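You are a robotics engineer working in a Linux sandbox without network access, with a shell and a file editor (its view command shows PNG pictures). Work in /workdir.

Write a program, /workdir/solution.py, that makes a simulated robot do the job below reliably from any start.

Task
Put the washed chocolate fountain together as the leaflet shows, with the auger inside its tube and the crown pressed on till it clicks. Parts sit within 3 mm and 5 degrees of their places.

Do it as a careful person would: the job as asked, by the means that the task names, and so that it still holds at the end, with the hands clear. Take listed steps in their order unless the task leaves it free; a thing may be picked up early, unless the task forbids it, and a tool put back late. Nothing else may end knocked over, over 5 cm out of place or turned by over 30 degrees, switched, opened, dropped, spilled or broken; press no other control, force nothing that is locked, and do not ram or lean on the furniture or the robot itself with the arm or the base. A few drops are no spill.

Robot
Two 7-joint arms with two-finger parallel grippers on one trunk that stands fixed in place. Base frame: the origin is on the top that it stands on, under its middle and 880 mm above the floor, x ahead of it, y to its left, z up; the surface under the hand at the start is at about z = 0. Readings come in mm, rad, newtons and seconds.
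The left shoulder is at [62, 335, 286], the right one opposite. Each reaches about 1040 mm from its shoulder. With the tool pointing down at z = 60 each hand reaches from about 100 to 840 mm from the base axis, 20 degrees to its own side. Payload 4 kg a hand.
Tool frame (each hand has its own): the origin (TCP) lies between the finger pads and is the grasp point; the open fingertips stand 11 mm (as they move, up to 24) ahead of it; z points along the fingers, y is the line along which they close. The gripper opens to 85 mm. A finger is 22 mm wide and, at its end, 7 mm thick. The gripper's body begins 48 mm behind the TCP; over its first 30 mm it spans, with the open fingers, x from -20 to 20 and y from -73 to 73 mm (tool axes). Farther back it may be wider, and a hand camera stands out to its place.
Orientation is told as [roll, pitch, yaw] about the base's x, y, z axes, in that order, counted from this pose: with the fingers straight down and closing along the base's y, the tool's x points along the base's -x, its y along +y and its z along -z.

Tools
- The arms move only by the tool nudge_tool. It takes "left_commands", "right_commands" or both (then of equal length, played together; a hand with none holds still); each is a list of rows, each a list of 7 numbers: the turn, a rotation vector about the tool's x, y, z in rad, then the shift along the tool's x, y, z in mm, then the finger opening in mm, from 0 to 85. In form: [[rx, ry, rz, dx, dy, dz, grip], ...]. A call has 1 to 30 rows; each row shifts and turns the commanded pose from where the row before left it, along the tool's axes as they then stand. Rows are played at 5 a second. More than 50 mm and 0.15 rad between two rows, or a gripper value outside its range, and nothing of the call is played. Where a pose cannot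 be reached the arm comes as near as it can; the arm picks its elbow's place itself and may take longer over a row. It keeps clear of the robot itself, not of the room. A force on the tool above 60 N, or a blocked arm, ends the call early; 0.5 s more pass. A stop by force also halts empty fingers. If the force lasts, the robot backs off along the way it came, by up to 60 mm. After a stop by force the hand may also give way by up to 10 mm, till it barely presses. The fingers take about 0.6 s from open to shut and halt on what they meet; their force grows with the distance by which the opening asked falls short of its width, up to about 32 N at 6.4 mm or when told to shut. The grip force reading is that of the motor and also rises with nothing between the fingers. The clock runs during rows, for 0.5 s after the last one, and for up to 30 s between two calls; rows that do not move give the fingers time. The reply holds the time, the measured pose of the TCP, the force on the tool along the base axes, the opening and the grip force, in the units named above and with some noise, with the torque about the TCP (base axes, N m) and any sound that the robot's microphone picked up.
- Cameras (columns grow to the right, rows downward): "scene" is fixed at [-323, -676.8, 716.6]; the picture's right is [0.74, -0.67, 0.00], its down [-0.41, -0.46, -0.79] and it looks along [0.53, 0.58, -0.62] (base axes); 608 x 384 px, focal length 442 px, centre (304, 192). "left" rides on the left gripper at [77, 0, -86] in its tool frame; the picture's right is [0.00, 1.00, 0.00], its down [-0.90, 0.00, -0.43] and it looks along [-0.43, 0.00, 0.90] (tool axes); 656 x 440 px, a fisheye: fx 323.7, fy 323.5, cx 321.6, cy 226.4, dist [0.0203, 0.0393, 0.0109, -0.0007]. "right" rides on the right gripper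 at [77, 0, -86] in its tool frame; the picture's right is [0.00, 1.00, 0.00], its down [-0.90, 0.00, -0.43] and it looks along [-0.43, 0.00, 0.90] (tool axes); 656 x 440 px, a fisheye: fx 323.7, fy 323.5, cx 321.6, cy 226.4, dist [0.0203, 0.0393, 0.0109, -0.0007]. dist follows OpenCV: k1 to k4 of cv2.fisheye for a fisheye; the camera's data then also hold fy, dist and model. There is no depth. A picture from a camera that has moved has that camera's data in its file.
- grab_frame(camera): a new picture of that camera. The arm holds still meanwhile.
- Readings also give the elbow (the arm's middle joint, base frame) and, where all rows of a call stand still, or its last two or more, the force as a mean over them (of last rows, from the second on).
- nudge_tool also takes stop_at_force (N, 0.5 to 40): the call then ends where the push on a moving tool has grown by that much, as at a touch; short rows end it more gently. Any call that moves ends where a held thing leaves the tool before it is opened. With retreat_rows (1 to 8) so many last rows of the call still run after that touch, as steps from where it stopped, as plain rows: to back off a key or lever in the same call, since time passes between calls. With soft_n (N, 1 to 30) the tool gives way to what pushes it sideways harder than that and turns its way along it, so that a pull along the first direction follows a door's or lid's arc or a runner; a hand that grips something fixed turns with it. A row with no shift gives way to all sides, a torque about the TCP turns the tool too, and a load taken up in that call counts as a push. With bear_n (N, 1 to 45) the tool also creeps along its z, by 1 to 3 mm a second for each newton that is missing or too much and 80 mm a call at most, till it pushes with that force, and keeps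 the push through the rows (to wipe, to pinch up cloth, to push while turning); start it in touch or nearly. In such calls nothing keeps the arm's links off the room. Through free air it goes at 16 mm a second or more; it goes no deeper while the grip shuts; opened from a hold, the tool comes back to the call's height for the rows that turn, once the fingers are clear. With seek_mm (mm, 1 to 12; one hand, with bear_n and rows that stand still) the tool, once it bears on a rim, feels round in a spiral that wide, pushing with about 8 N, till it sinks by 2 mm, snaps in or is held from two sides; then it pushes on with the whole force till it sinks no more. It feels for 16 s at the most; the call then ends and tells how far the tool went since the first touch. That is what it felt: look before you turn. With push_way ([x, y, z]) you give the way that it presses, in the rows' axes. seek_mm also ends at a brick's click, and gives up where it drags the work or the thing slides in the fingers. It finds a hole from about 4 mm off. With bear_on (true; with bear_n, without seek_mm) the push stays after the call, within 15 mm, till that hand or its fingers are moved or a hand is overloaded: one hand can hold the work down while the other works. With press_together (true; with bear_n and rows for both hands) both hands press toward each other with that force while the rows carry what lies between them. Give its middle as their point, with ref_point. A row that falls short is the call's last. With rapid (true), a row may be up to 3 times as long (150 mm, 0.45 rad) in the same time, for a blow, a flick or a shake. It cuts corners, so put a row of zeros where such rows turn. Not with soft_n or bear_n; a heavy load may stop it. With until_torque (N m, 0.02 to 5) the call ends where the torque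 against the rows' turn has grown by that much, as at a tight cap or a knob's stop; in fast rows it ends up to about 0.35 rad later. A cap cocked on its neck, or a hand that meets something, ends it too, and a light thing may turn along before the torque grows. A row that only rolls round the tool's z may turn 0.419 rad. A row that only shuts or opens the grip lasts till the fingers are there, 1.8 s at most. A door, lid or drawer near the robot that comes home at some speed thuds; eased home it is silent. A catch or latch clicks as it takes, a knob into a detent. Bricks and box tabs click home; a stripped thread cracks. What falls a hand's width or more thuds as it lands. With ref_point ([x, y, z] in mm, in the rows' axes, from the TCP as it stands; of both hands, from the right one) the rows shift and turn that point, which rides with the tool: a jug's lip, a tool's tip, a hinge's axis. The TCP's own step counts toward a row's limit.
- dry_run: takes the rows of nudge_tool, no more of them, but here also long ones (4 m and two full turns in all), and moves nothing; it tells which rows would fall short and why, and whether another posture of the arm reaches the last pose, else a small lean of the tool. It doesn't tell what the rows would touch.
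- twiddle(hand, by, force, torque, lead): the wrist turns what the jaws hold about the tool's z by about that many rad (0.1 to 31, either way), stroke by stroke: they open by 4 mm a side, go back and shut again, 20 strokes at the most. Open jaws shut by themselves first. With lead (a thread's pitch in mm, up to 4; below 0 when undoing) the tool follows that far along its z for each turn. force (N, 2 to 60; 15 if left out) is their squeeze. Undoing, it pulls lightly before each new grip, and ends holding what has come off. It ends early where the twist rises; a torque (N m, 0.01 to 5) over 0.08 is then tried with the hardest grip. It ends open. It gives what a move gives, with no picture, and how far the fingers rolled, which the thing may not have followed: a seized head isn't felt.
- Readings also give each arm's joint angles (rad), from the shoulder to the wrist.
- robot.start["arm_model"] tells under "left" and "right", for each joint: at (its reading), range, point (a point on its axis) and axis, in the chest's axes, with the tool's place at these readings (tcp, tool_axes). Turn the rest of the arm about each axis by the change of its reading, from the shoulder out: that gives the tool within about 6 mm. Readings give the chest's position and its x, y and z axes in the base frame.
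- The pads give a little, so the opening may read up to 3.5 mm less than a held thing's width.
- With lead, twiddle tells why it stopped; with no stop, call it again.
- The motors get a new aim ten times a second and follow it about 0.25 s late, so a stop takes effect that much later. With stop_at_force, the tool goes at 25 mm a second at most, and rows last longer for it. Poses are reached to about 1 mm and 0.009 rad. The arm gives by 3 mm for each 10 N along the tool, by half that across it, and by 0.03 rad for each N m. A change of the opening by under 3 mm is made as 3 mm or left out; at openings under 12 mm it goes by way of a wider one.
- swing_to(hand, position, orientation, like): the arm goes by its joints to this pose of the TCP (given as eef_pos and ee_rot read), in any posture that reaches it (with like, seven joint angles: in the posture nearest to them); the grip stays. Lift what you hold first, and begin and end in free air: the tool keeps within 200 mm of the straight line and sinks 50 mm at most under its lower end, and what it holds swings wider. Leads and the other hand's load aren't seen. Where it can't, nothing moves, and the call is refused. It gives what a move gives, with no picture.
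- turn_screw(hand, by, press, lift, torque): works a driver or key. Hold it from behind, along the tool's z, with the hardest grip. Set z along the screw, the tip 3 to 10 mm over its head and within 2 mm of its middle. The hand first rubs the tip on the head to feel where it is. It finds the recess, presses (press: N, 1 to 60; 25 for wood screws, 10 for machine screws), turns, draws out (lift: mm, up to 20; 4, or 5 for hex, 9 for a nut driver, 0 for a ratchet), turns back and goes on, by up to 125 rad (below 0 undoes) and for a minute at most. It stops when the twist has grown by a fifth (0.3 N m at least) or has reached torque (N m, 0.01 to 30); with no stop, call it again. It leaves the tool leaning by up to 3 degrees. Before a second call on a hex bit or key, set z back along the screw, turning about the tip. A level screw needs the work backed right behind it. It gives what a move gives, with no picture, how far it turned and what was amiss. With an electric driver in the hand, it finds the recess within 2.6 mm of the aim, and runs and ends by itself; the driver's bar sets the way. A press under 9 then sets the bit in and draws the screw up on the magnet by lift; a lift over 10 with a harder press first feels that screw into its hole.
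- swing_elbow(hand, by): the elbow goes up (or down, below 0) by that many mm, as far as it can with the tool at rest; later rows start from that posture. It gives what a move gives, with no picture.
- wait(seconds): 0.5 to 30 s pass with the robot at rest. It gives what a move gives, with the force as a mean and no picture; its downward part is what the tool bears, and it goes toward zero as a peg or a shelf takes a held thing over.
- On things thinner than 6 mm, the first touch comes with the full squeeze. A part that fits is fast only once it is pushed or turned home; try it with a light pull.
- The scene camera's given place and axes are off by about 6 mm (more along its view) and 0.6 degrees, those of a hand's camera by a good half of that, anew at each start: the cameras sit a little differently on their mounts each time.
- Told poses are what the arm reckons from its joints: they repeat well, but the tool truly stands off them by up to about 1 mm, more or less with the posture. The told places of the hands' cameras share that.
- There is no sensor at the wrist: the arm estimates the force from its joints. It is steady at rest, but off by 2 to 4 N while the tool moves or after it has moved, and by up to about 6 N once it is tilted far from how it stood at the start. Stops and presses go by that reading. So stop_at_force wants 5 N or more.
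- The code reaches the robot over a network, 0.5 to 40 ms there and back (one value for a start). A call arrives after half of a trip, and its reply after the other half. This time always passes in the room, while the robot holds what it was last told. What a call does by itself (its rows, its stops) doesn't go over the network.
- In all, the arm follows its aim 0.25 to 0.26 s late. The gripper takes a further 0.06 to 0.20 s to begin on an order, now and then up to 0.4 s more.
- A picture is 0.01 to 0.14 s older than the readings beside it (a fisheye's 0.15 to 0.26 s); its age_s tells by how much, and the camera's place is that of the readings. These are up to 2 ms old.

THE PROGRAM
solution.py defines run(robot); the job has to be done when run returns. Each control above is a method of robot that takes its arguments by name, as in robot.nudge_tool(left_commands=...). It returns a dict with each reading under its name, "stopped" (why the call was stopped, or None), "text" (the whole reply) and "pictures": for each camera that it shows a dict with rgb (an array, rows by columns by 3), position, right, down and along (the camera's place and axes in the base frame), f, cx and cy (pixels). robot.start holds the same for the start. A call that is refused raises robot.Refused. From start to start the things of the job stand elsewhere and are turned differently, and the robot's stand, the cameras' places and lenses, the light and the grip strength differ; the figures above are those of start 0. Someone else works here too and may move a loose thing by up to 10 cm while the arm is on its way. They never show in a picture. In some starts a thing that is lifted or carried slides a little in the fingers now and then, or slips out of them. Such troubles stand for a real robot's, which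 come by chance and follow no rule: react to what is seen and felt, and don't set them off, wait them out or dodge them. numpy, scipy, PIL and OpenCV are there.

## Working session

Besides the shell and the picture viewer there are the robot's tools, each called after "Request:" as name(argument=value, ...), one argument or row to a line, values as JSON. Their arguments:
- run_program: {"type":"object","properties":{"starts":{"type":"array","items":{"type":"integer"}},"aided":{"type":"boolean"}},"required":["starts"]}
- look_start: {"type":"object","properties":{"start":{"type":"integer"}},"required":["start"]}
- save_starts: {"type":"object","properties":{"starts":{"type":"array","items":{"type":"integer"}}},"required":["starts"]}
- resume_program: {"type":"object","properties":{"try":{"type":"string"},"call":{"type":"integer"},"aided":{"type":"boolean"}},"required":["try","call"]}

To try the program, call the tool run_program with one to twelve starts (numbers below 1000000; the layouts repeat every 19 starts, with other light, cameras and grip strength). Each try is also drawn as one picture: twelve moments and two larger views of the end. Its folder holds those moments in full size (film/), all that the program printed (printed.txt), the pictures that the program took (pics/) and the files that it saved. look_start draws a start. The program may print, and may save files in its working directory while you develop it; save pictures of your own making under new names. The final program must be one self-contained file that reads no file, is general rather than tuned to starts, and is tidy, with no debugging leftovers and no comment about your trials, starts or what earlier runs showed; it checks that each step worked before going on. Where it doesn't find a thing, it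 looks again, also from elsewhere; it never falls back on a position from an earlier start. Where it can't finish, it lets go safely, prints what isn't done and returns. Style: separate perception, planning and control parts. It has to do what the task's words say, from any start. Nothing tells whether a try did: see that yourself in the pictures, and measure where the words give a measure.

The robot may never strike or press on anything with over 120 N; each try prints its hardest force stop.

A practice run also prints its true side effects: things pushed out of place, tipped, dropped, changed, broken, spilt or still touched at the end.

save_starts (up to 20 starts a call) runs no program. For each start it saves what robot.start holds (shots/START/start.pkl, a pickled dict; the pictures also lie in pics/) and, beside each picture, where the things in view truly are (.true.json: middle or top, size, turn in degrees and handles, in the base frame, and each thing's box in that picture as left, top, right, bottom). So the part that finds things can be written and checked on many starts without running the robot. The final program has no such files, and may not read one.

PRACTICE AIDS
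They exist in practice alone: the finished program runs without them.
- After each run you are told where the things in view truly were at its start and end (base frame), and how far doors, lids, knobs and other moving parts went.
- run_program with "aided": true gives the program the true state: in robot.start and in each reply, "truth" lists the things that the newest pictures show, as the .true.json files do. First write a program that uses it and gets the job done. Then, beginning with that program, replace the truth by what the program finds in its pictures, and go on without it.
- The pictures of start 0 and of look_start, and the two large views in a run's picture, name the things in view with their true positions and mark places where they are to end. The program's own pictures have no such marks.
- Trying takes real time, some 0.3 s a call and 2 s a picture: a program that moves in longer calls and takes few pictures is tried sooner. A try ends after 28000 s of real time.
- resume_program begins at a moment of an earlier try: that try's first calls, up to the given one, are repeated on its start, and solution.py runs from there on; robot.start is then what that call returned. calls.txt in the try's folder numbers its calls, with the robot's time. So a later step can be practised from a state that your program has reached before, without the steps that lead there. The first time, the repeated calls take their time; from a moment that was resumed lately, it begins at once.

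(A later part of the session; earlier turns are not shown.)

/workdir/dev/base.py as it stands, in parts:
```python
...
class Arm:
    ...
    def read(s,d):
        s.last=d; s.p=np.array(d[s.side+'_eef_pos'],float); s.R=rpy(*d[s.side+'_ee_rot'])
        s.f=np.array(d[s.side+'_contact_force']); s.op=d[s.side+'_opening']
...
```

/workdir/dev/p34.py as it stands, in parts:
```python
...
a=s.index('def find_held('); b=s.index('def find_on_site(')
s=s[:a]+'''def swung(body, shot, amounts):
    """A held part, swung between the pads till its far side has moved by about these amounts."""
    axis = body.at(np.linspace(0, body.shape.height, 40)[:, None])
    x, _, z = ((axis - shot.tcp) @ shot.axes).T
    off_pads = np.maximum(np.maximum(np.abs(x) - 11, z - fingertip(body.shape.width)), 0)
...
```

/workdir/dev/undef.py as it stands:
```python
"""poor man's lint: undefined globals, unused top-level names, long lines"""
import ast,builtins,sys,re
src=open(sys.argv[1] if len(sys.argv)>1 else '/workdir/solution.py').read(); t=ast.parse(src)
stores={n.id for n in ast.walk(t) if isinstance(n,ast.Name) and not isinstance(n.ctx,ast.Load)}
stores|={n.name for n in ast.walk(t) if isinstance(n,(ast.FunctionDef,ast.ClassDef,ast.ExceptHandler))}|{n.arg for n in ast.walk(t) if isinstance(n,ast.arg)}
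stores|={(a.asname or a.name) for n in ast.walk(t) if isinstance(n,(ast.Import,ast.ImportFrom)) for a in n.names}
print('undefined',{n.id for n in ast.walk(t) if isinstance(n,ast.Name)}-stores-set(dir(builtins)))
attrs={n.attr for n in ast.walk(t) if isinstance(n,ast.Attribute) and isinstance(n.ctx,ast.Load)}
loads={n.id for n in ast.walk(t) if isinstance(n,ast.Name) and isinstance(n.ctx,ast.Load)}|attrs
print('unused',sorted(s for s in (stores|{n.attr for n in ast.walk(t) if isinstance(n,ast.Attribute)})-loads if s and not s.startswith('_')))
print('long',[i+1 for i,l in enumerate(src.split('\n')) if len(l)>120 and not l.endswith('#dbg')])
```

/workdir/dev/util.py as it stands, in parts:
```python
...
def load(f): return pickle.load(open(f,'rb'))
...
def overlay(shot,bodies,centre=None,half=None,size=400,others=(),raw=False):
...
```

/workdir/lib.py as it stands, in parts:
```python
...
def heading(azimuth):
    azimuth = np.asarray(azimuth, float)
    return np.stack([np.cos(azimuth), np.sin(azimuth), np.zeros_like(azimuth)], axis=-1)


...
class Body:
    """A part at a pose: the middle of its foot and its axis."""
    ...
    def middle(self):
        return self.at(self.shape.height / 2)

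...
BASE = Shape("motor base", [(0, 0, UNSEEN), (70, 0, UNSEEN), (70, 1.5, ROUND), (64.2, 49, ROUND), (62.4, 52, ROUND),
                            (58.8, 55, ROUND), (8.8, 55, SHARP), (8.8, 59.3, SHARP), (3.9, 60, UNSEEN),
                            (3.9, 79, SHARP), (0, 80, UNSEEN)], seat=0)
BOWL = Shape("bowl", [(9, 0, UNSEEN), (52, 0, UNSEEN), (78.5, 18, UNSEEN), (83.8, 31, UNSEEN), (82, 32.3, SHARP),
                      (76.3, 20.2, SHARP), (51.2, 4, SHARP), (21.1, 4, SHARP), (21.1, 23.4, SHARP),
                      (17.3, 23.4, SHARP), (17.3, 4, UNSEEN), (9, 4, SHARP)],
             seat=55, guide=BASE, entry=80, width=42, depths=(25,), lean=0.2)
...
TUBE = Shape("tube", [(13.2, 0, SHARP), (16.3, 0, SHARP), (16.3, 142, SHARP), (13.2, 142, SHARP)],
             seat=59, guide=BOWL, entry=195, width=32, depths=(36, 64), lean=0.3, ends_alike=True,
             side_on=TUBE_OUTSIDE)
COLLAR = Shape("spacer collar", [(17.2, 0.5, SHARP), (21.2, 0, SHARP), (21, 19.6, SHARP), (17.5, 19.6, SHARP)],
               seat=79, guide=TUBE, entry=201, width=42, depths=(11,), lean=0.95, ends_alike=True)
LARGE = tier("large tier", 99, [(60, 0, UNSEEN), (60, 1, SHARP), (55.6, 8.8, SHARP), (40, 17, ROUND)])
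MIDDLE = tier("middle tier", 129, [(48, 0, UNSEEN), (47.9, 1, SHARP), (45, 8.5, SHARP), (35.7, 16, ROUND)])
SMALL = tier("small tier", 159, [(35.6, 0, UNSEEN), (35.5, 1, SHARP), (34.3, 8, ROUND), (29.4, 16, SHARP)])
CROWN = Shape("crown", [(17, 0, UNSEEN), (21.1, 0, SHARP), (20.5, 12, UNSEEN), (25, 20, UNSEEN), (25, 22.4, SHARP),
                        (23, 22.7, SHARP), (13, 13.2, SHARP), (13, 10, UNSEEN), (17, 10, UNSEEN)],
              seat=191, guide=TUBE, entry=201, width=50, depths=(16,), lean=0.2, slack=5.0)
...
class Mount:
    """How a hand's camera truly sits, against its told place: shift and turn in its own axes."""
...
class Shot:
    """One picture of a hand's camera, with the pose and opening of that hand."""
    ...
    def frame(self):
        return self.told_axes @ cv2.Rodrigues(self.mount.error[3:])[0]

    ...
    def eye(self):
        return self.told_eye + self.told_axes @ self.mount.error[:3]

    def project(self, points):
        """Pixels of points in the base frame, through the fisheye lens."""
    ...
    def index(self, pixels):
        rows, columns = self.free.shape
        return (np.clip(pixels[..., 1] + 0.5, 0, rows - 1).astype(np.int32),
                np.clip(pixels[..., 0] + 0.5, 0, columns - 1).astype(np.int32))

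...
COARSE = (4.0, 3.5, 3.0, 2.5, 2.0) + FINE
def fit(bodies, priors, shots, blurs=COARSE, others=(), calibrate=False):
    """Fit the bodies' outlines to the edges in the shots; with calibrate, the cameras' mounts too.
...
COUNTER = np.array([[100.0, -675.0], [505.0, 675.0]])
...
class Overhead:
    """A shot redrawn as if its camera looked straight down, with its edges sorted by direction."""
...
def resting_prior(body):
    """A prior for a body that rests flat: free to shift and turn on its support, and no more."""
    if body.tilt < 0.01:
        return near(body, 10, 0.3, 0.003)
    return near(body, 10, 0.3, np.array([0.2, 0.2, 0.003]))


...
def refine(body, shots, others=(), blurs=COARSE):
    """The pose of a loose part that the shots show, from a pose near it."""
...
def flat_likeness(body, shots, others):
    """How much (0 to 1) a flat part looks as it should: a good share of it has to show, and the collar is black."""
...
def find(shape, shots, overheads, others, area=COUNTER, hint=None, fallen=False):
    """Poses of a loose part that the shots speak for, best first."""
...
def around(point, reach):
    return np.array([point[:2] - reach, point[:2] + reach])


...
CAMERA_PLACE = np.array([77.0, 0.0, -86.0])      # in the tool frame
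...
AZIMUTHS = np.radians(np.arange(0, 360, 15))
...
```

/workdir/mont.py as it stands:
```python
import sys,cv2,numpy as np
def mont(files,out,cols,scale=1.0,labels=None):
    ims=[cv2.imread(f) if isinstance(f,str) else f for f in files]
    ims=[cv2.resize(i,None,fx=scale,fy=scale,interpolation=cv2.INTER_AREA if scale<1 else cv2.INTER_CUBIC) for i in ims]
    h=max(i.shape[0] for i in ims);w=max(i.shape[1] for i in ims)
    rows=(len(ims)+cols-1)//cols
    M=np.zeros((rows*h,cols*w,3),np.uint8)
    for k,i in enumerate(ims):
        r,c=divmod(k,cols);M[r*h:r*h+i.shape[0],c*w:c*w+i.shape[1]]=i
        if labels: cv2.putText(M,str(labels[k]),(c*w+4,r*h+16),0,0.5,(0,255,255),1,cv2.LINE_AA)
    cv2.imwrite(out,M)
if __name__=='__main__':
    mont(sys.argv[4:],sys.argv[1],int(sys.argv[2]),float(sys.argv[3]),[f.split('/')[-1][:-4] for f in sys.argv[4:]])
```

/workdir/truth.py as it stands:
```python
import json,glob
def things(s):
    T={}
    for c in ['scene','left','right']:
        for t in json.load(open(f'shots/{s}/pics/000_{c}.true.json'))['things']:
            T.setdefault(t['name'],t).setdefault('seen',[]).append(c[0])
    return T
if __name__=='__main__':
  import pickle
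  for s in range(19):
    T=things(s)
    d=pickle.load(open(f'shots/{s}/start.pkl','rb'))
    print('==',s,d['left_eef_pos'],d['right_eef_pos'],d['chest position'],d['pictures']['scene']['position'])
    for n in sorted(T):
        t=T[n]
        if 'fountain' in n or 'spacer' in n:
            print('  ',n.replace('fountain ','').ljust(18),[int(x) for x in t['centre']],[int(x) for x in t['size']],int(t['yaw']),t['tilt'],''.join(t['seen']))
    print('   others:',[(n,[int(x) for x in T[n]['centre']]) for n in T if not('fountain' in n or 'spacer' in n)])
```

```bash
cd /workdir && ls runs/035_start105/pics | head -8; ls runs/035_start105/pics | wc -l; ls runs/035_start105/pics | grep png | tr '\n' ' '; cat dev/util.py | head -60
```

```text
000_left.json
000_left.png
000_right.json
000_right.png
000_scene.json
000_scene.png
007_left.json
007_left.png
154
000_left.png 000_right.png 000_scene.png 007_left.png 010_left.png 012_left.png 015_left.png 019_left.png 026_right.png 028_right.png 031_right.png 033_right.png 036_right.png 049_left.png 052_left.png 058_left.png 062_left.png 065_left.png 077_left.png 086_right.png 088_right.png 095_right.png 100_right.png 103_right.png 126_left.png 129_left.png 135_left.png 138_left.png 141_left.png 150_left.png 167_left.png 177_right.png 180_right.png 188_left.png 190_left.png 193_left.png 197_left.png 202_left.png 206_left.png 211_left.png 215_right.png 221_left.png 223_left.png 229_left.png 232_left.png 237_left.png 239_left.png 245_left.png 250_left.png 253_left.png 264_left.png 266_left.png 268_left.png 278_right.png 280_right.png 286_right.png 289_right.png 292_right.png 302_right.png 308_right.png 310_right.png 315_right.png 317_right.png 320_right.png 331_right.png 342_left.png 344_left.png 350_left.png 353_left.png 356_left.png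 366_left.png 375_right.png 377_right.png 382_right.png 384_right.png 387_right.png 398_right.png import sys; sys.path.insert(0,'/workdir'); sys.path.insert(0,'/workdir/dev')
import pickle,glob,json
from lib import *
import lib
from mont import mont
import truth as TR
np.set_printoptions(precision=2,suppress=True,linewidth=200)
NAMES={'fountain motor base':BASE,'fountain bowl':BOWL,'fountain auger':AUGER,'fountain tube':TUBE,'spacer collar':COLLAR,'large fountain tier':LARGE,'middle fountain tier':MIDDLE,'small fountain tier':SMALL,'fountain crown':CROWN}
def load(f): return pickle.load(open(f,'rb'))
def tbody(t):
    sh=NAMES[t['name']]; c=np.array(t['centre'],float)
    ax=UP.copy()
    if t['tilt']>60:
        a=np.radians(t['yaw']-90); tl=np.radians(t['tilt']); ax=heading(a)*np.sin(tl)+UP*np.cos(tl)
    b=Body(sh,c-ax*sh.height/2,ax)
    if t['tilt']==0: b.foot[2]=t['foot_top_z'][0]
    return b
def overlay(shot,bodies,centre=None,half=None,size=400,others=(),raw=False):
    img=np.ascontiguousarray(shot.picture['rgb'][...,::-1])
    if centre is None: u0=np.zeros(2); k=size/img.shape[1]; out=cv2.resize(img,None,fx=k,fy=k,interpolation=cv2.INTER_CUBIC); off=(k-1)/2
    else:
        c=shot.project(np.array(centre,float)); h=half*324/norm(centre-shot.eye); k=size/(2*h); u0=c-h; off=0
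        out=cv2.warpAffine(img,np.array([[k,0,-u0[0]*k],[0,k,-u0[1]*k]]),(size,size),flags=cv2.INTER_CUBIC)
    if not raw:
      for b in bodies:
        s=Sighting(b,shot,[o for o in list(bodies)+list(others) if o is not b])
        if len(s.points)==0: continue
        w,_,miss,wt=s.match(b,np.zeros(3),0.8)
        for p,q in zip((shot.project(w)-u0)*k+off,wt):
            cv2.circle(out,(int(p[0]*8),int(p[1]*8)),8,(0,255,0) if q>0.35 else (255,0,255),-1,cv2.LINE_AA,3)
    return out
SH={s.name:s for s in (BASE,BEAKER,*ORDER)}
def chains(st):
    d=load(f'shots/{st%19}/start.pkl')
    return {s:Chain(d['arm_model'][s],np.array(d['chest position']),np.array(d['chest axes'])) for s in ('left','right')}
def rec(run,n):
    fs=sorted(glob.glob(f'runs/{run}/shot*.pkl')); p=load(fs[n-1] if n>0 else fs[n])
    m=Mount(); m.error=p['mount']; s=Shot(p['picture'],m,p['tcp'],p['tool'],p['opening']); s.rec=p; s.side=p['side']; s.q=p['q']
    s.scene=[Body(SH[a],b,c) for a,b,c in p['scene'] if a in SH]; s.load=p['load'] and Body(SH[p['load'][0]],*p['load'][1:])
    s.body=lambda sh: next(b for b in s.scene if b.shape is sh)
    s.true=lambda sh: next((t for t in (p['truth'] or ()) if NAMES.get(t['name']) is sh),None)
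    return s
```

View /workdir/runs/035_start105/film.png

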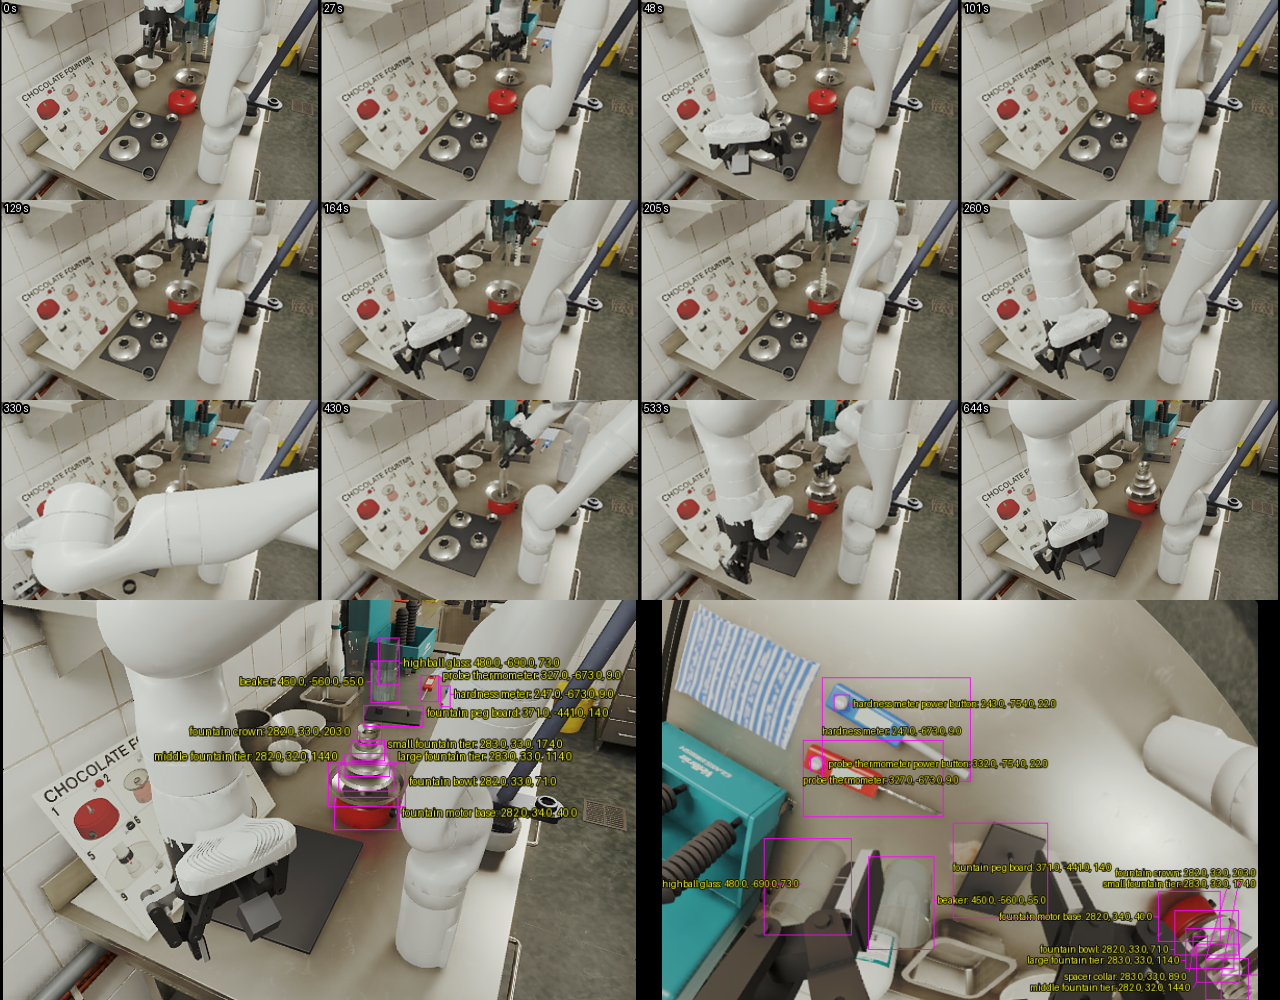

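```bash
cd /workdir && cat mont.py; grep -n grab runs/035_start105/calls.txt | sed -n 20,50p | tr '\n' ';'; echo; cat runs/035_start105/pics/167_left.json | head -c 700; python3 - <<'EOF'
import cv2,numpy as np
names='150_left 167_left 177_right 180_right 188_left 190_left 193_left 197_left 202_left 206_left 211_left 215_right 221_left 223_left 229_left 232_left'.split()
ims=[]
for n in names:
    im=cv2.resize(cv2.imread(f'runs/035_start105/pics/{n}.png'),(394,264),interpolation=cv2.INTER_AREA)
    cv2.putText(im,n,(5,18),0,0.6,(0,255,255),2); ims.append(im)
cv2.imwrite('v/a.png',np.vstack([np.hstack(ims[i:i+4]) for i in range(0,16,4)]))
EOF
```

```text
import sys,cv2,numpy as np
def mont(files,out,cols,scale=1.0,labels=None):
    ims=[cv2.imread(f) if isinstance(f,str) else f for f in files]
    ims=[cv2.resize(i,None,fx=scale,fy=scale,interpolation=cv2.INTER_AREA if scale<1 else cv2.INTER_CUBIC) for i in ims]
    h=max(i.shape[0] for i in ims);w=max(i.shape[1] for i in ims)
    rows=(len(ims)+cols-1)//cols
    M=np.zeros((rows*h,cols*w,3),np.uint8)
    for k,i in enumerate(ims):
        r,c=divmod(k,cols);M[r*h:r*h+i.shape[0],c*w:c*w+i.shape[1]]=i
        if labels: cv2.putText(M,str(labels[k]),(c*w+4,r*h+16),0,0.5,(0,255,255),1,cv2.LINE_AA)
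    cv2.imwrite(out,M)
if __name__=='__main__':
    mont(sys.argv[4:],sys.argv[1],int(sys.argv[2]),float(sys.argv[3]),[f.split('/')[-1][:-4] for f in sys.argv[4:]])
79:79 163.9 s grab_frame;82:82 167.3 s grab_frame;102:102 203.4 s grab_frame;104:104 205.8 s grab_frame;110:110 213.9 s grab_frame;112:112 218.1 s grab_frame;115:115 221.7 s grab_frame;123:123 233.1 s grab_frame;139:139 250.4 s grab_frame;148:148 274.4 s grab_frame;150:150 275.9 s grab_frame;157:157 298.3 s grab_frame;159:159 302.8 s grab_frame;161:161 313.9 s grab_frame;165:165 322.1 s grab_frame;169:169 330.6 s grab_frame;173:173 340.8 s grab_frame;177:177 355.0 s grab_frame;181:181 363.2 s grab_frame;186:186 373.2 s grab_frame;188:188 375.9 s grab_frame;193:193 390.9 s grab_frame;196:196 397.1 s grab_frame;201:201 405.9 s grab_frame;203:203 407.5 s grab_frame;208:208 413.6 s grab_frame;212:212 426.2 s grab_frame;215:215 428.9 s grab_frame;225:225 441.5 s grab_frame;227:227 445.3 s grab_frame;229:229 449.2 s grab_frame;
{"position": [278.7, 36.0, 363.1], "right": [0.4997, -0.8659, 0.0226], "down": [-0.8459, -0.4935, -0.2024], "along": [0.1864, 0.082, -0.979], "f": 323.7, "cx": 321.6, "cy": 226.4, "fy": 323.5, "dist": [0.0203, 0.0393, 0.0109, -0.0007], "model": "fisheye", "age_s": 0.199}
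```

View /workdir/v/a.png

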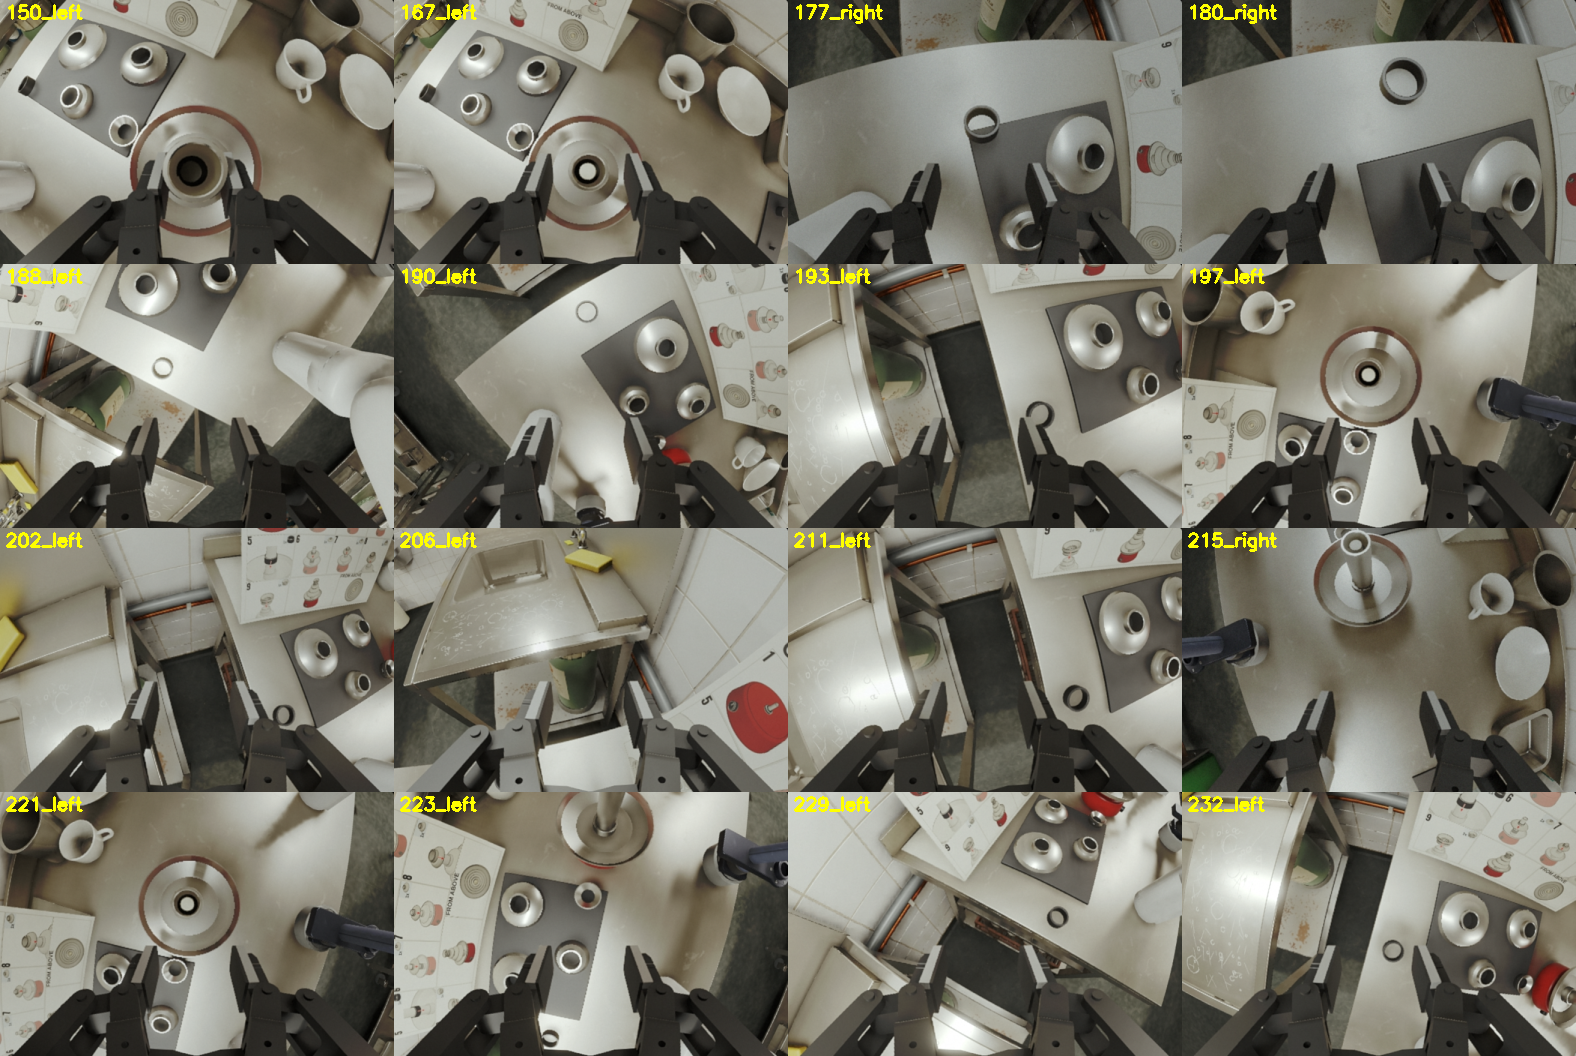

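```bash
cd /workdir && cat > dev/t105.py <<'EOF'
from util import *
run='runs/035_start105/pics/'
mounts={'left':Mount(),'right':Mount()}
def shot(n,opening=85):
    f=glob.glob(run+'%03d_[lr]*.json'%n)[0]; p=json.load(open(f)); p['rgb']=cv2.imread(f[:-4]+'png')[...,::-1].copy()
    side='left' if 'left' in f else 'right'
    C=np.column_stack([p['right'],p['down'],p['along']])
    T=np.column_stack([[0,1,0],[-np.cos(.444),0,-np.sin(.444)],[-np.sin(.444),0,np.cos(.444)]])
    tool=C@T.T; tcp=np.array(p['position'])-tool@CAMERA_PLACE
    return Shot(p,mounts[side],tcp,tool,opening)
if __name__=='__main__':
  S=[shot(n) for n in (7,10,12,15,19,26,28,31,33,36)]
  B=[Body(BASE,np.array([282,34,0.])),Body(BOWL,np.array([321,-179,0.])),Body(LARGE,np.array([380,371,8.])),Body(MIDDLE,np.array([402,212,8.])),Body(SMALL,np.array([277,289,8.])),Body(CROWN,np.array([278,163,8.]))]
  B=fit(B,[resting_prior(b) for b in B],S,(7,6,5)+COARSE,calibrate=True)
  print([ (b.shape.name,round(b.score,2)) for b in B], mounts['left'].error)
  others=[B[0],Body(BOWL,np.array([282,34,55.])),Body(TUBE,np.array([282,34,59.])),*B[2:]]
  def show(c): print('   ',[(round(b.score,2),b.middle.round().tolist(),round(np.degrees(b.tilt))) for b in c[:4]])
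  for ns,area,fallen in (((188,190),around(np.array([242,436,0.]),200),True),((193,197),around(np.array([242,436,0.]),200),True),((202,206),COUNTER+[[0,0],[0,100]],True),((211,215),COUNTER,True),((221,223),COUNTER,True),((229,232),COUNTER,True)):
    s=[shot(n,57) for n in ns]
    print(ns,[ (x.eye.round(), (x.eye-x.frame[:,2]*x.eye[2]/x.frame[2,2]).round()) for x in s])
    show(find(COLLAR,s,[Overhead(x) for x in s],others,area,None,fallen))
  pickle.dump({k:m.error for k,m in mounts.items()},open('v/m105.pkl','wb'))
EOF
export OMP_NUM_THREADS=1; python3 dev/t105.py; for n in 193 197 202 206 211 215 221 223 229 232 237 239 245 250; do python3 -c "
import json,glob,numpy as np
p=json.load(open(glob.glob('runs/035_start105/pics/$n*.json')[0]));print($n,p['position'],p['along'])"; done
```

```text
[('motor base', np.float64(0.76)), ('bowl', np.float64(0.64)), ('large tier', np.float64(0.65)), ('middle tier', np.float64(0.7)), ('small tier', np.float64(0.64)), ('crown', np.float64(0.63))] [-1.3   2.81  4.95 -0.    0.   -0.  ]
(188, 190) [(array([281., 375., 389.]), array([187., 534.,   0.])), (array([279., 499., 390.]), array([184., 339.,  -0.]))]
    [(np.float64(0.27), [404.0, 570.0, 22.0], 95), (np.float64(0.25), [277.0, 291.0, 39.0], 24), (np.float64(0.21), [97.0, 558.0, 18.0], 83), (np.float64(0.21), [279.0, 502.0, 7.0], 2)]
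(193, 197) [(array([354., 578., 303.]), array([325., 584.,   0.])), (array([274.,  37., 395.]), array([263.,  75.,   0.]))]
    [(np.float64(0.76), [279.0, 500.0, 10.0], 0), (np.float64(0.19), [382.0, 358.0, 10.0], 0), (np.float64(0.17), [274.0, 265.0, 8.0], 5)]
(202, 206) [(array([341., 671., 377.]), array([430., 645.,   0.])), (array([409., 469., 354.]), array([473., 703.,  -0.]))]
    [(np.float64(0.31), [389.0, 584.0, 18.0], 89), (np.float64(0.3), [280.0, 300.0, 38.0], 6), (np.float64(0.28), [378.0, 382.0, 39.0], 9), (np.float64(0.26), [273.0, 264.0, 10.0], 0)]
(211, 215) [(array([403., 632., 304.]), array([375., 640.,   0.])), (array([276., -82., 398.]), array([ 266., -119.,    0.]))]
    [(np.float64(0.66), [280.0, 502.0, 15.0], 0), (np.float64(0.16), [379.0, 353.0, 10.0], 0), (np.float64(0.09), [464.0, 699.0, 18.0], 0)]
(221, 223) [(array([275.,  37., 397.]), array([264.,  73.,   0.])), (array([274., 188., 394.]), array([263., 223.,   0.]))]
    [(np.float64(0.18), [454.0, 172.0, 21.0], 90), (np.float64(0.13), [377.0, 217.0, 9.0], 10), (np.float64(0.12), [506.0, 342.0, 21.0], 90), (np.float64(0.1), [503.0, -76.0, 21.0], 90)]
(229, 232) [(array([357., 680., 376.]), array([406., 596.,   0.])), (array([354., 558., 390.]), array([313., 547.,   0.]))]
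    [(np.float64(0.6), [279.0, 501.0, 10.0], 0), (np.float64(0.14), [122.0, 571.0, 18.0], 0), (np.float64(0.12), [217.0, 572.0, 10.0], 0)]
193 [357.0, 576.1, 307.6] [-0.0932, 0.0196, -0.9955]
197 [273.7, 33.3, 399.5] [-0.0257, 0.0932, -0.9953]
202 [342.0, 668.9, 382.0] [0.2318, -0.0653, -0.9705]
206 [410.5, 467.9, 359.4] [0.1477, 0.5491, -0.8226]
211 [405.6, 630.0, 308.3] [-0.089, 0.0252, -0.9957]
215 [277.8, -82.7, 400.8] [-0.0313, -0.0944, -0.995]
221 [274.9, 33.7, 401.4] [-0.0273, 0.0876, -0.9958]
223 [274.0, 184.9, 398.3] [-0.0283, 0.0864, -0.9959]
229 [356.5, 678.2, 381.3] [0.1279, -0.2177, -0.9676]
232 [357.5, 557.4, 394.9] [-0.1013, -0.0257, -0.9945]
237 [264.7, 550.6, 238.5] [0.0347, -0.146, -0.9887]
239 [275.3, 508.2, 175.8] [0.044, -0.1484, -0.988]
245 [279.9, 490.7, 254.3] [0.044, -0.1488, -0.9879]
250 [241.1, 34.8, 365.1] [0.1559, 0.0029, -0.9877]
```

```bash
cd /workdir && cat > dev/t105b.py <<'EOF'
from t105 import *
import time
for k,e in pickle.load(open('v/m105.pkl','rb')).items(): mounts[k].error=e
others=[Body(BASE,np.array([282,34,0.])),Body(BOWL,np.array([282,34,55.])),Body(TUBE,np.array([282,34,59.])),Body(LARGE,np.array([380,371,8.])),Body(MIDDLE,np.array([402,212,8.])),Body(SMALL,np.array([277,289,8.])),Body(CROWN,np.array([278,163,8.]))]
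def show(c): print('   ',[(round(float(b.score),2),b.middle.round().tolist(),round(np.degrees(b.tilt))) for b in c[:4]])
s=[shot(n,57) for n in (188,190)]
c=find(COLLAR,s,[Overhead(x) for x in s],others,around(np.array([242,436,0.]),200),None,True); show(c)
true=Body(COLLAR,np.array([279,501,0.])); t=refine(true,s,others); print('true raw',t.score,flat_likeness(t,s,others))
for sh in s:
    ring=t.middle*[1,1,0]+heading(AZIMUTHS)*32
    print('ground',sh.ground.mean(),'ring',np.median(sh.rgb[sh.index(sh.project(ring))].mean(axis=1)))
for n in (193,211):
  s2=[shot(n,57)]
  for ctr in ([325,584],[375,640],c[0].middle[:2]):
   for r in (80,160):
    t0=time.time(); print(n,ctr,r); f=find(COLLAR,s2,[Overhead(x) for x in s2],others,around(np.array([*ctr,0.]),r),None,True); show(f); print(time.time()-t0)
mont([overlay(x,[t],t.middle,60,300,raw=True) for x in s],'v/a.png',2)
EOF
export OMP_NUM_THREADS=1; cd /workdir; python3 dev/t105b.py
```

```text
    [(0.27, [277.0, 291.0, 40.0], 24), (0.27, [404.0, 570.0, 22.0], 95), (0.21, [97.0, 558.0, 18.0], 83), (0.21, [279.0, 502.0, 7.0], 2)]
true raw 0.517934065750902 0.0
ground 154.05951 ring 235.74976
ground 138.98935 ring 206.36185
193 [325, 584] 80
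    [(0.76, [279.0, 500.0, 10.0], 0), (0.09, [248.0, 616.0, 18.0], 0), (0.08, [246.0, 580.0, 18.0], 0)]
0.31455183029174805
193 [325, 584] 160
    [(0.76, [279.0, 500.0, 10.0], 0), (0.14, [460.0, 657.0, 18.0], 0)]
0.31163573265075684
193 [375, 640] 80
    [(0.44, [453.0, 636.0, 29.0], 90), (0.39, [454.0, 568.0, 29.0], 90), (0.37, [456.0, 588.0, 21.0], 90), (0.3, [372.0, 681.0, 21.0], 90)]
1.1353833675384521
193 [375, 640] 160
    [(0.76, [279.0, 500.0, 10.0], 0), (0.16, [528.0, 675.0, 10.0], 0), (0.14, [460.0, 657.0, 18.0], 0)]
0.2714388370513916
193 [277.3  291.43] 80
    [(0.41, [278.0, 286.0, 45.0], 99), (0.27, [281.0, 300.0, 37.0], 4), (0.21, [274.0, 268.0, 10.0], 4), (0.16, [298.0, 329.0, 35.0], 3)]
1.7608351707458496
193 [277.3  291.43] 160
    [(0.54, [416.0, 442.0, 30.0], 65), (0.35, [258.0, 434.0, 29.0], 69), (0.21, [273.0, 267.0, 10.0], 4), (0.19, [382.0, 358.0, 10.0], 0)]
1.2263071537017822
211 [325, 584] 80
    [(0.66, [281.0, 503.0, 15.0], 0), (0.12, [285.0, 653.0, 18.0], 0), (0.12, [281.0, 623.0, 10.0], 0)]
0.2977471351623535
211 [325, 584] 160
    [(0.73, [279.0, 500.0, 10.0], 0), (0.19, [262.0, 721.0, 18.0], 0), (0.17, [434.0, 716.0, 10.0], 0)]
0.2766306400299072
211 [375, 640] 80
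    [(0.49, [417.0, 575.0, 28.0], 95), (0.41, [376.0, 573.0, 28.0], 92), (0.14, [436.0, 715.0, 17.0], 20), (0.11, [296.0, 703.0, 16.0], 21)]
1.050985336303711
211 [375, 640] 160
    [(0.73, [279.0, 500.0, 10.0], 0), (0.16, [259.0, 722.0, 10.0], 0), (0.1, [466.0, 702.0, 10.0], 0)]
0.2915153503417969
211 [277.3  291.43] 80
    [(0.53, [277.0, 288.0, 47.0], 69), (0.43, [282.0, 302.0, 38.0], 5), (0.18, [292.0, 309.0, 10.0], 0), (0.15, [294.0, 344.0, 30.0], 65)]
1.4927968978881836
211 [277.3  291.43] 160
    [(0.42, [283.0, 302.0, 38.0], 6), (0.41, [381.0, 370.0, 29.0], 46), (0.22, [421.0, 443.0, 29.0], 52), (0.17, [379.0, 353.0, 10.0], 0)]
2.0777008533477783
```

View /workdir/v/a.png

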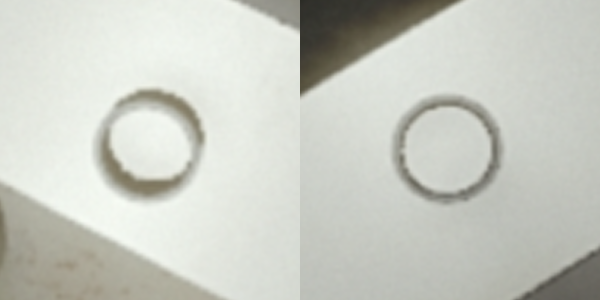

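```bash
cd /workdir && cat dev/tdet2.py | head -50; echo ----; cat dev/tdrop.py | head -50; ls -d runs/*/ | wc -l; for r in runs/*; do [ -f $r/shot001.pkl ] && echo -n "$(basename $r) "; done
```

```text
from tdet import *
for st in map(int,sys.argv[1:]):
    S,M,T=prep(st); t0=time.time()
    b=guesses([Body(BASE,np.zeros(3))],[Overhead(S[1])],COUNTER,1)[0]
    b,=fit([b],[resting_prior(b)],S,(7,6,5)+COARSE,calibrate=True); m0={k:m.error.copy() for k,m in M.items()}
    O=[Overhead(s) for s in S]; found=[b]; line=f'{st}: '
    for sh in (BOWL,LARGE,MIDDLE,SMALL,CROWN,COLLAR): found.append(find(sh,S,O,found)[0])
    pr=[resting_prior(b) if levelled(b) else near(b,10,4,.15) for b in found]
    found=fit(found,pr,S,(2.5,2)+FINE,calibrate=True)
    print(st,'err',' '.join(f"{np.round(o.middle-T[INV[o.shape]]['centre']-[0,0,.5*(o.shape in (AUGER,CROWN))*-1],1).tolist()}" for o in found).replace(', ',','),'mounts',*[np.r_[M[k].error*[1,1,1,57,57,57]].round(1).tolist() for k in M])
    O=[Overhead(s) for s in S]
    lib.SURE=2
    for sh in (AUGER,TUBE):
        c=np.array(T[INV[sh]]['centre']); r=find(sh,S,O,found)
        print('    ',sh.name,' | '.join(f"{'**' if norm(q.middle-c)<15 else ''}{q.score:.2f} ({q.middle[0]:.0f},{q.middle[1]:.0f}) t{np.degrees(q.tilt):.0f} b{tone(q,S):.2f}" for q in r))
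    lib.SURE=0.5
----
from tmap import *
def one(seed):
    r=np.random.default_rng(seed); st=[1,2,3,5,6,8,9,10,13,14,15,17,18][seed%13]; sh=(AUGER,TUBE)[seed%2]
    B,O,best=ctx(st,1+seed%2); B.pop(sh,None); t=time.time()
    while 1:
        b=rested(sh,np.pi/2,r.uniform(0,6.28),0).shifted(B[BASE].foot+heading(r.uniform(2.4,7))*r.uniform(80,150))
        ax=b.at(np.linspace(0,sh.height,20)[:,None])
        if min(o.distance(ax).min() for o in B.values())>sh.radius and norm(ax[:,:2]).min()>100 and ax[:,0].max()<480: break
    gap=B[BASE].distance(ax).min()-sh.radius
    p=O[BOWL]; sites=[Site(p,12.,[]),Site(p+[30,-40,0],12.,[],0.3),Site(p+[-30,-40,0],12.,[],0.6),Site(p+[0,-20,0],12.,[],3.,True)]
    W=best(b,sites,155 if sh is AUGER and B[TUBE].tilt<1 else 90)
    return f'{seed} st{st} {sh.name[:3]} {b.middle[:2].round()} az{np.degrees(np.arctan2(b.axis[1],b.axis[0])):.0f} base{B[BASE].foot[:2].round()} gap{gap:.0f}: {fmt(W)} {time.time()-t:.0f}s'
if __name__=='__main__':
  with Pool(2) as p: print('\n'.join(p.map(one,list(map(int,sys.argv[1:])) or range(40),1)))
165
008_start6 009_start11 009_start12 009_start5 009_start7 010_start0 010_start1 010_start10 010_start13 010_start14 010_start16 010_start2 010_start3 010_start4 010_start6 010_start8 010_start9 011_start0 011_start10 011_start4 011_start9 012_start0 012_start10 012_start12 012_start4 014_start12 016_start10 016_start11 016_start12 016_start8 017_start11 017_start12 017_start16 017_start8 018_start1 018_start11 018_start16 018_start8 019_start1 019_start11 019_start16 019_start8 020_start20 020_start21 020_start22 020_start23 020_start24 020_start25 020_start26 020_start27 021_start26 021_start28 021_start29 021_start30 021_start31 021_start32 021_start33 021_start34 021_start35 021_start36 021_start37 021_start38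 024_start28 024_start34 024_start36 024_start38 024_start39 024_start40 024_start41 024_start45 025_start36 025_start38 025_start42 025_start43 025_start44 025_start46 025_start49 025_start50 027_start38 027_start42 027_start65 027_start66 027_start67 027_start68 027_start69 027_start70 029_start71 029_start73 029_start84 029_start87 030_start11 030_start12 030_start14 030_start16 030_start29 030_start8 033_start102 033_start103 033_start106 033_start107 033_start111 033_start112 033_start95 033_start99 
```

```bash
cd /workdir && cmp solution.py dev/solution_035.py && echo same && wc solution.py && python3 -c "import ast;ast.parse(open('solution.py').read());print('parses')" && grep -nE "open\(|pickle|truth|imwrite|\.save\(|np\.load|debug|trial|start [0-9]" solution.py | head -20; python3 dev/undef.py; ls runs | tail -12
```

```text
same
  2209  13464 111985 solution.py
parses
undefined set()
unused ['run']
long []
034_start126
034_start96
034_start97
034_start98
035_start105
035_start108
035_start110
035_start114
035_start118
035_start121
035_start122
035_start130
```

```bash
cd /workdir && sed -n 1,80p solution.py && grep -nE "^(class|def) |^# -|^# =" solution.py
```

```text
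"""Put a chocolate fountain together with two arms.

The leaflet's order: bowl on the motor base, auger on the drive pin, tube over the auger, then
spacer collar, large, middle and small tier over the tube, and the crown pressed on its top.

Every part is a body of revolution.  Its pose is found by fitting its outline to the edges in the
hand cameras' pictures.  All lengths are in mm, angles in rad, places in the robot's base frame.
"""
import itertools
import time
from collections import Counter
from contextlib import suppress
from dataclasses import dataclass, field, replace
from functools import partial

import cv2
import numpy as np
from scipy.sparse.csgraph import dijkstra
from scipy.spatial.transform import Rotation


# ======================================================================================
# Geometry
# ======================================================================================

UP = np.array([0.0, 0.0, 1.0])
TOOL_DOWN = np.diag([-1.0, 1.0, -1.0])      # the tool's axes at roll = pitch = yaw = 0


def norm(v):
    return np.sqrt(np.einsum("...i,...i", v, v))


def unit(v):
    return v / np.maximum(norm(v), 1e-9)[..., None]


def angle_between(a, b):
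    return np.arccos(np.clip(np.sum(a * b, axis=-1), -1.0, 1.0))


def turn(vector):
    """Rotation matrices for rotation vectors of any batch shape."""
    vector = np.asarray(vector, float)
    return Rotation.from_rotvec(vector.reshape(-1, 3)).as_matrix().reshape(vector.shape + (3,))


def turn_vector(matrix):
    """Rotation vectors for rotation matrices of any batch shape."""
    return Rotation.from_matrix(matrix.reshape(-1, 3, 3)).as_rotvec().reshape(matrix.shape[:-1])


def transposed(matrix):
    return np.swapaxes(matrix, -1, -2)


def apply(matrix, vector):
    return (matrix @ vector[..., None])[..., 0]


def basis(axis):
    """A frame (columns) whose z is the given axis."""
    x, y, z = map(float, axis)
    sign = 1.0 if z >= 0 else -1.0
    a = -1 / (sign + z)
    return np.array([[1 + sign * x * x * a, x * y * a, x],
                     [sign * x * y * a, sign + y * y * a, y],
                     [-sign * x, -y, z]])


def shortest_turn(a, b):
    """The least rotation that takes direction a to direction b."""
    return turn(unit(np.cross(a, b)) * angle_between(a, b)[..., None])


def heading(azimuth):
    azimuth = np.asarray(azimuth, float)
    return np.stack([np.cos(azimuth), np.sin(azimuth), np.zeros_like(azimuth)], axis=-1)


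22:# ======================================================================================
24:# ======================================================================================
30:def norm(v):
34:def unit(v):
38:def angle_between(a, b):
42:def turn(vector):
48:def turn_vector(matrix):
53:def transposed(matrix):
57:def apply(matrix, vector):
61:def basis(axis):
71:def shortest_turn(a, b):
76:def heading(azimuth):
81:def tool_axes(toward, up, lean):
88:def fingertip(opening):
93:# ======================================================================================
95:# ======================================================================================
100:class Shape:
188:class Body:
231:def tier(name, seat, dome):
280:# ======================================================================================
282:# ======================================================================================
285:class Mount:
294:class Shot:
377:class Sighting:
402:def near(body, sideways, upward, tilt):
408:def nudged(body, step):
418:def fit(bodies, priors, shots, blurs=COARSE, others=(), calibrate=False):
475:# ======================================================================================
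477:# ======================================================================================
486:class Overhead:
541:def rested(shape, tilt, azimuth, support):
548:def attitudes(shape, fallen):
563:def guesses(poses, overheads, area, count):
586:def levelled(body):
595:def resting_prior(body):
602:def borne(body, others, gap=3):
609:def side_view(body, shot, heights):
618:def on_streak(body, shots):
639:def refine(body, shots, others=(), blurs=COARSE):
648:def polished(body, shots, others):
664:def ramp(value, poor, good):
668:def flat_likeness(body, shots, others):
684:def long_likeness(body, shots, others):
715:def appraised(body, shots, others):
721:def clashes(body, other):
735:def find(shape, shots, overheads, others, area=COUNTER, hint=None, fallen=False):
758:def around(point, reach):
762:def find_beaker(shots, overheads, others):
770:def held_prior(body, tcp, tool):
780:def swung(body, shot, amounts):
790:def find_held(body, shot):
811:def find_on_site(shape, site, shots):
824:def still_there(body, shot, others):
830:def right_way_up(body, before):
840:# ======================================================================================
842:# ======================================================================================
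845:class Chain:
930:def hand_balls(opening):
942:def load_balls(body):
952:def placed_balls(balls, tcp, tool):
957:def arm_balls(points):
966:def rod_distance(points, a, b):
972:def box_distance(points, low, high):
976:def way_through(nodes, clear):
1003:class Room:
1123:def steps_between(a, b, length=25.0, angle=0.13):
1130:def rehearse(chain, q, poses):
1151:def plan_view(room, start, balls, target, distance, azimuth=None, slant=0.1):
1172:def plan_parking(room, start, balls):
1187:def raised(tcp, tool, balls, height):
1193:def clearance(bodies, balls):
1200:class Grasp:
1236:class Site:
1263:def carrying_pose(held, foot, like):
1269:def lowest_reach(held, site):
1276:def path_cost(room, legs, balls):
1287:def carrying_cost(a, b):
1293:def plan_placing(room, start, held, site, aside=np.zeros(3)):
1321:def grasps(body, lying, failed_leans):
1338:def way_out(body, others):
1348:def plan_taking(room, start, grasp):
1370:def plan_pick(room, start, body, sites, failed_leans=()):
1395:def side_steps(shot, held, above, guide):
1407:def plan_approach(room, start, shot, held, site, guide):
1418:def free_spots(shots, bodies, radius, near_to):
1439:class Scene:
1494:# ======================================================================================
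1496:# ======================================================================================
1499:class Trouble(Exception):
1503:class NoWay(Trouble):
1510:class Hand:
1670:class Arms:
1738:class Scout:
1929:class Job:
2206:def run(robot):
```

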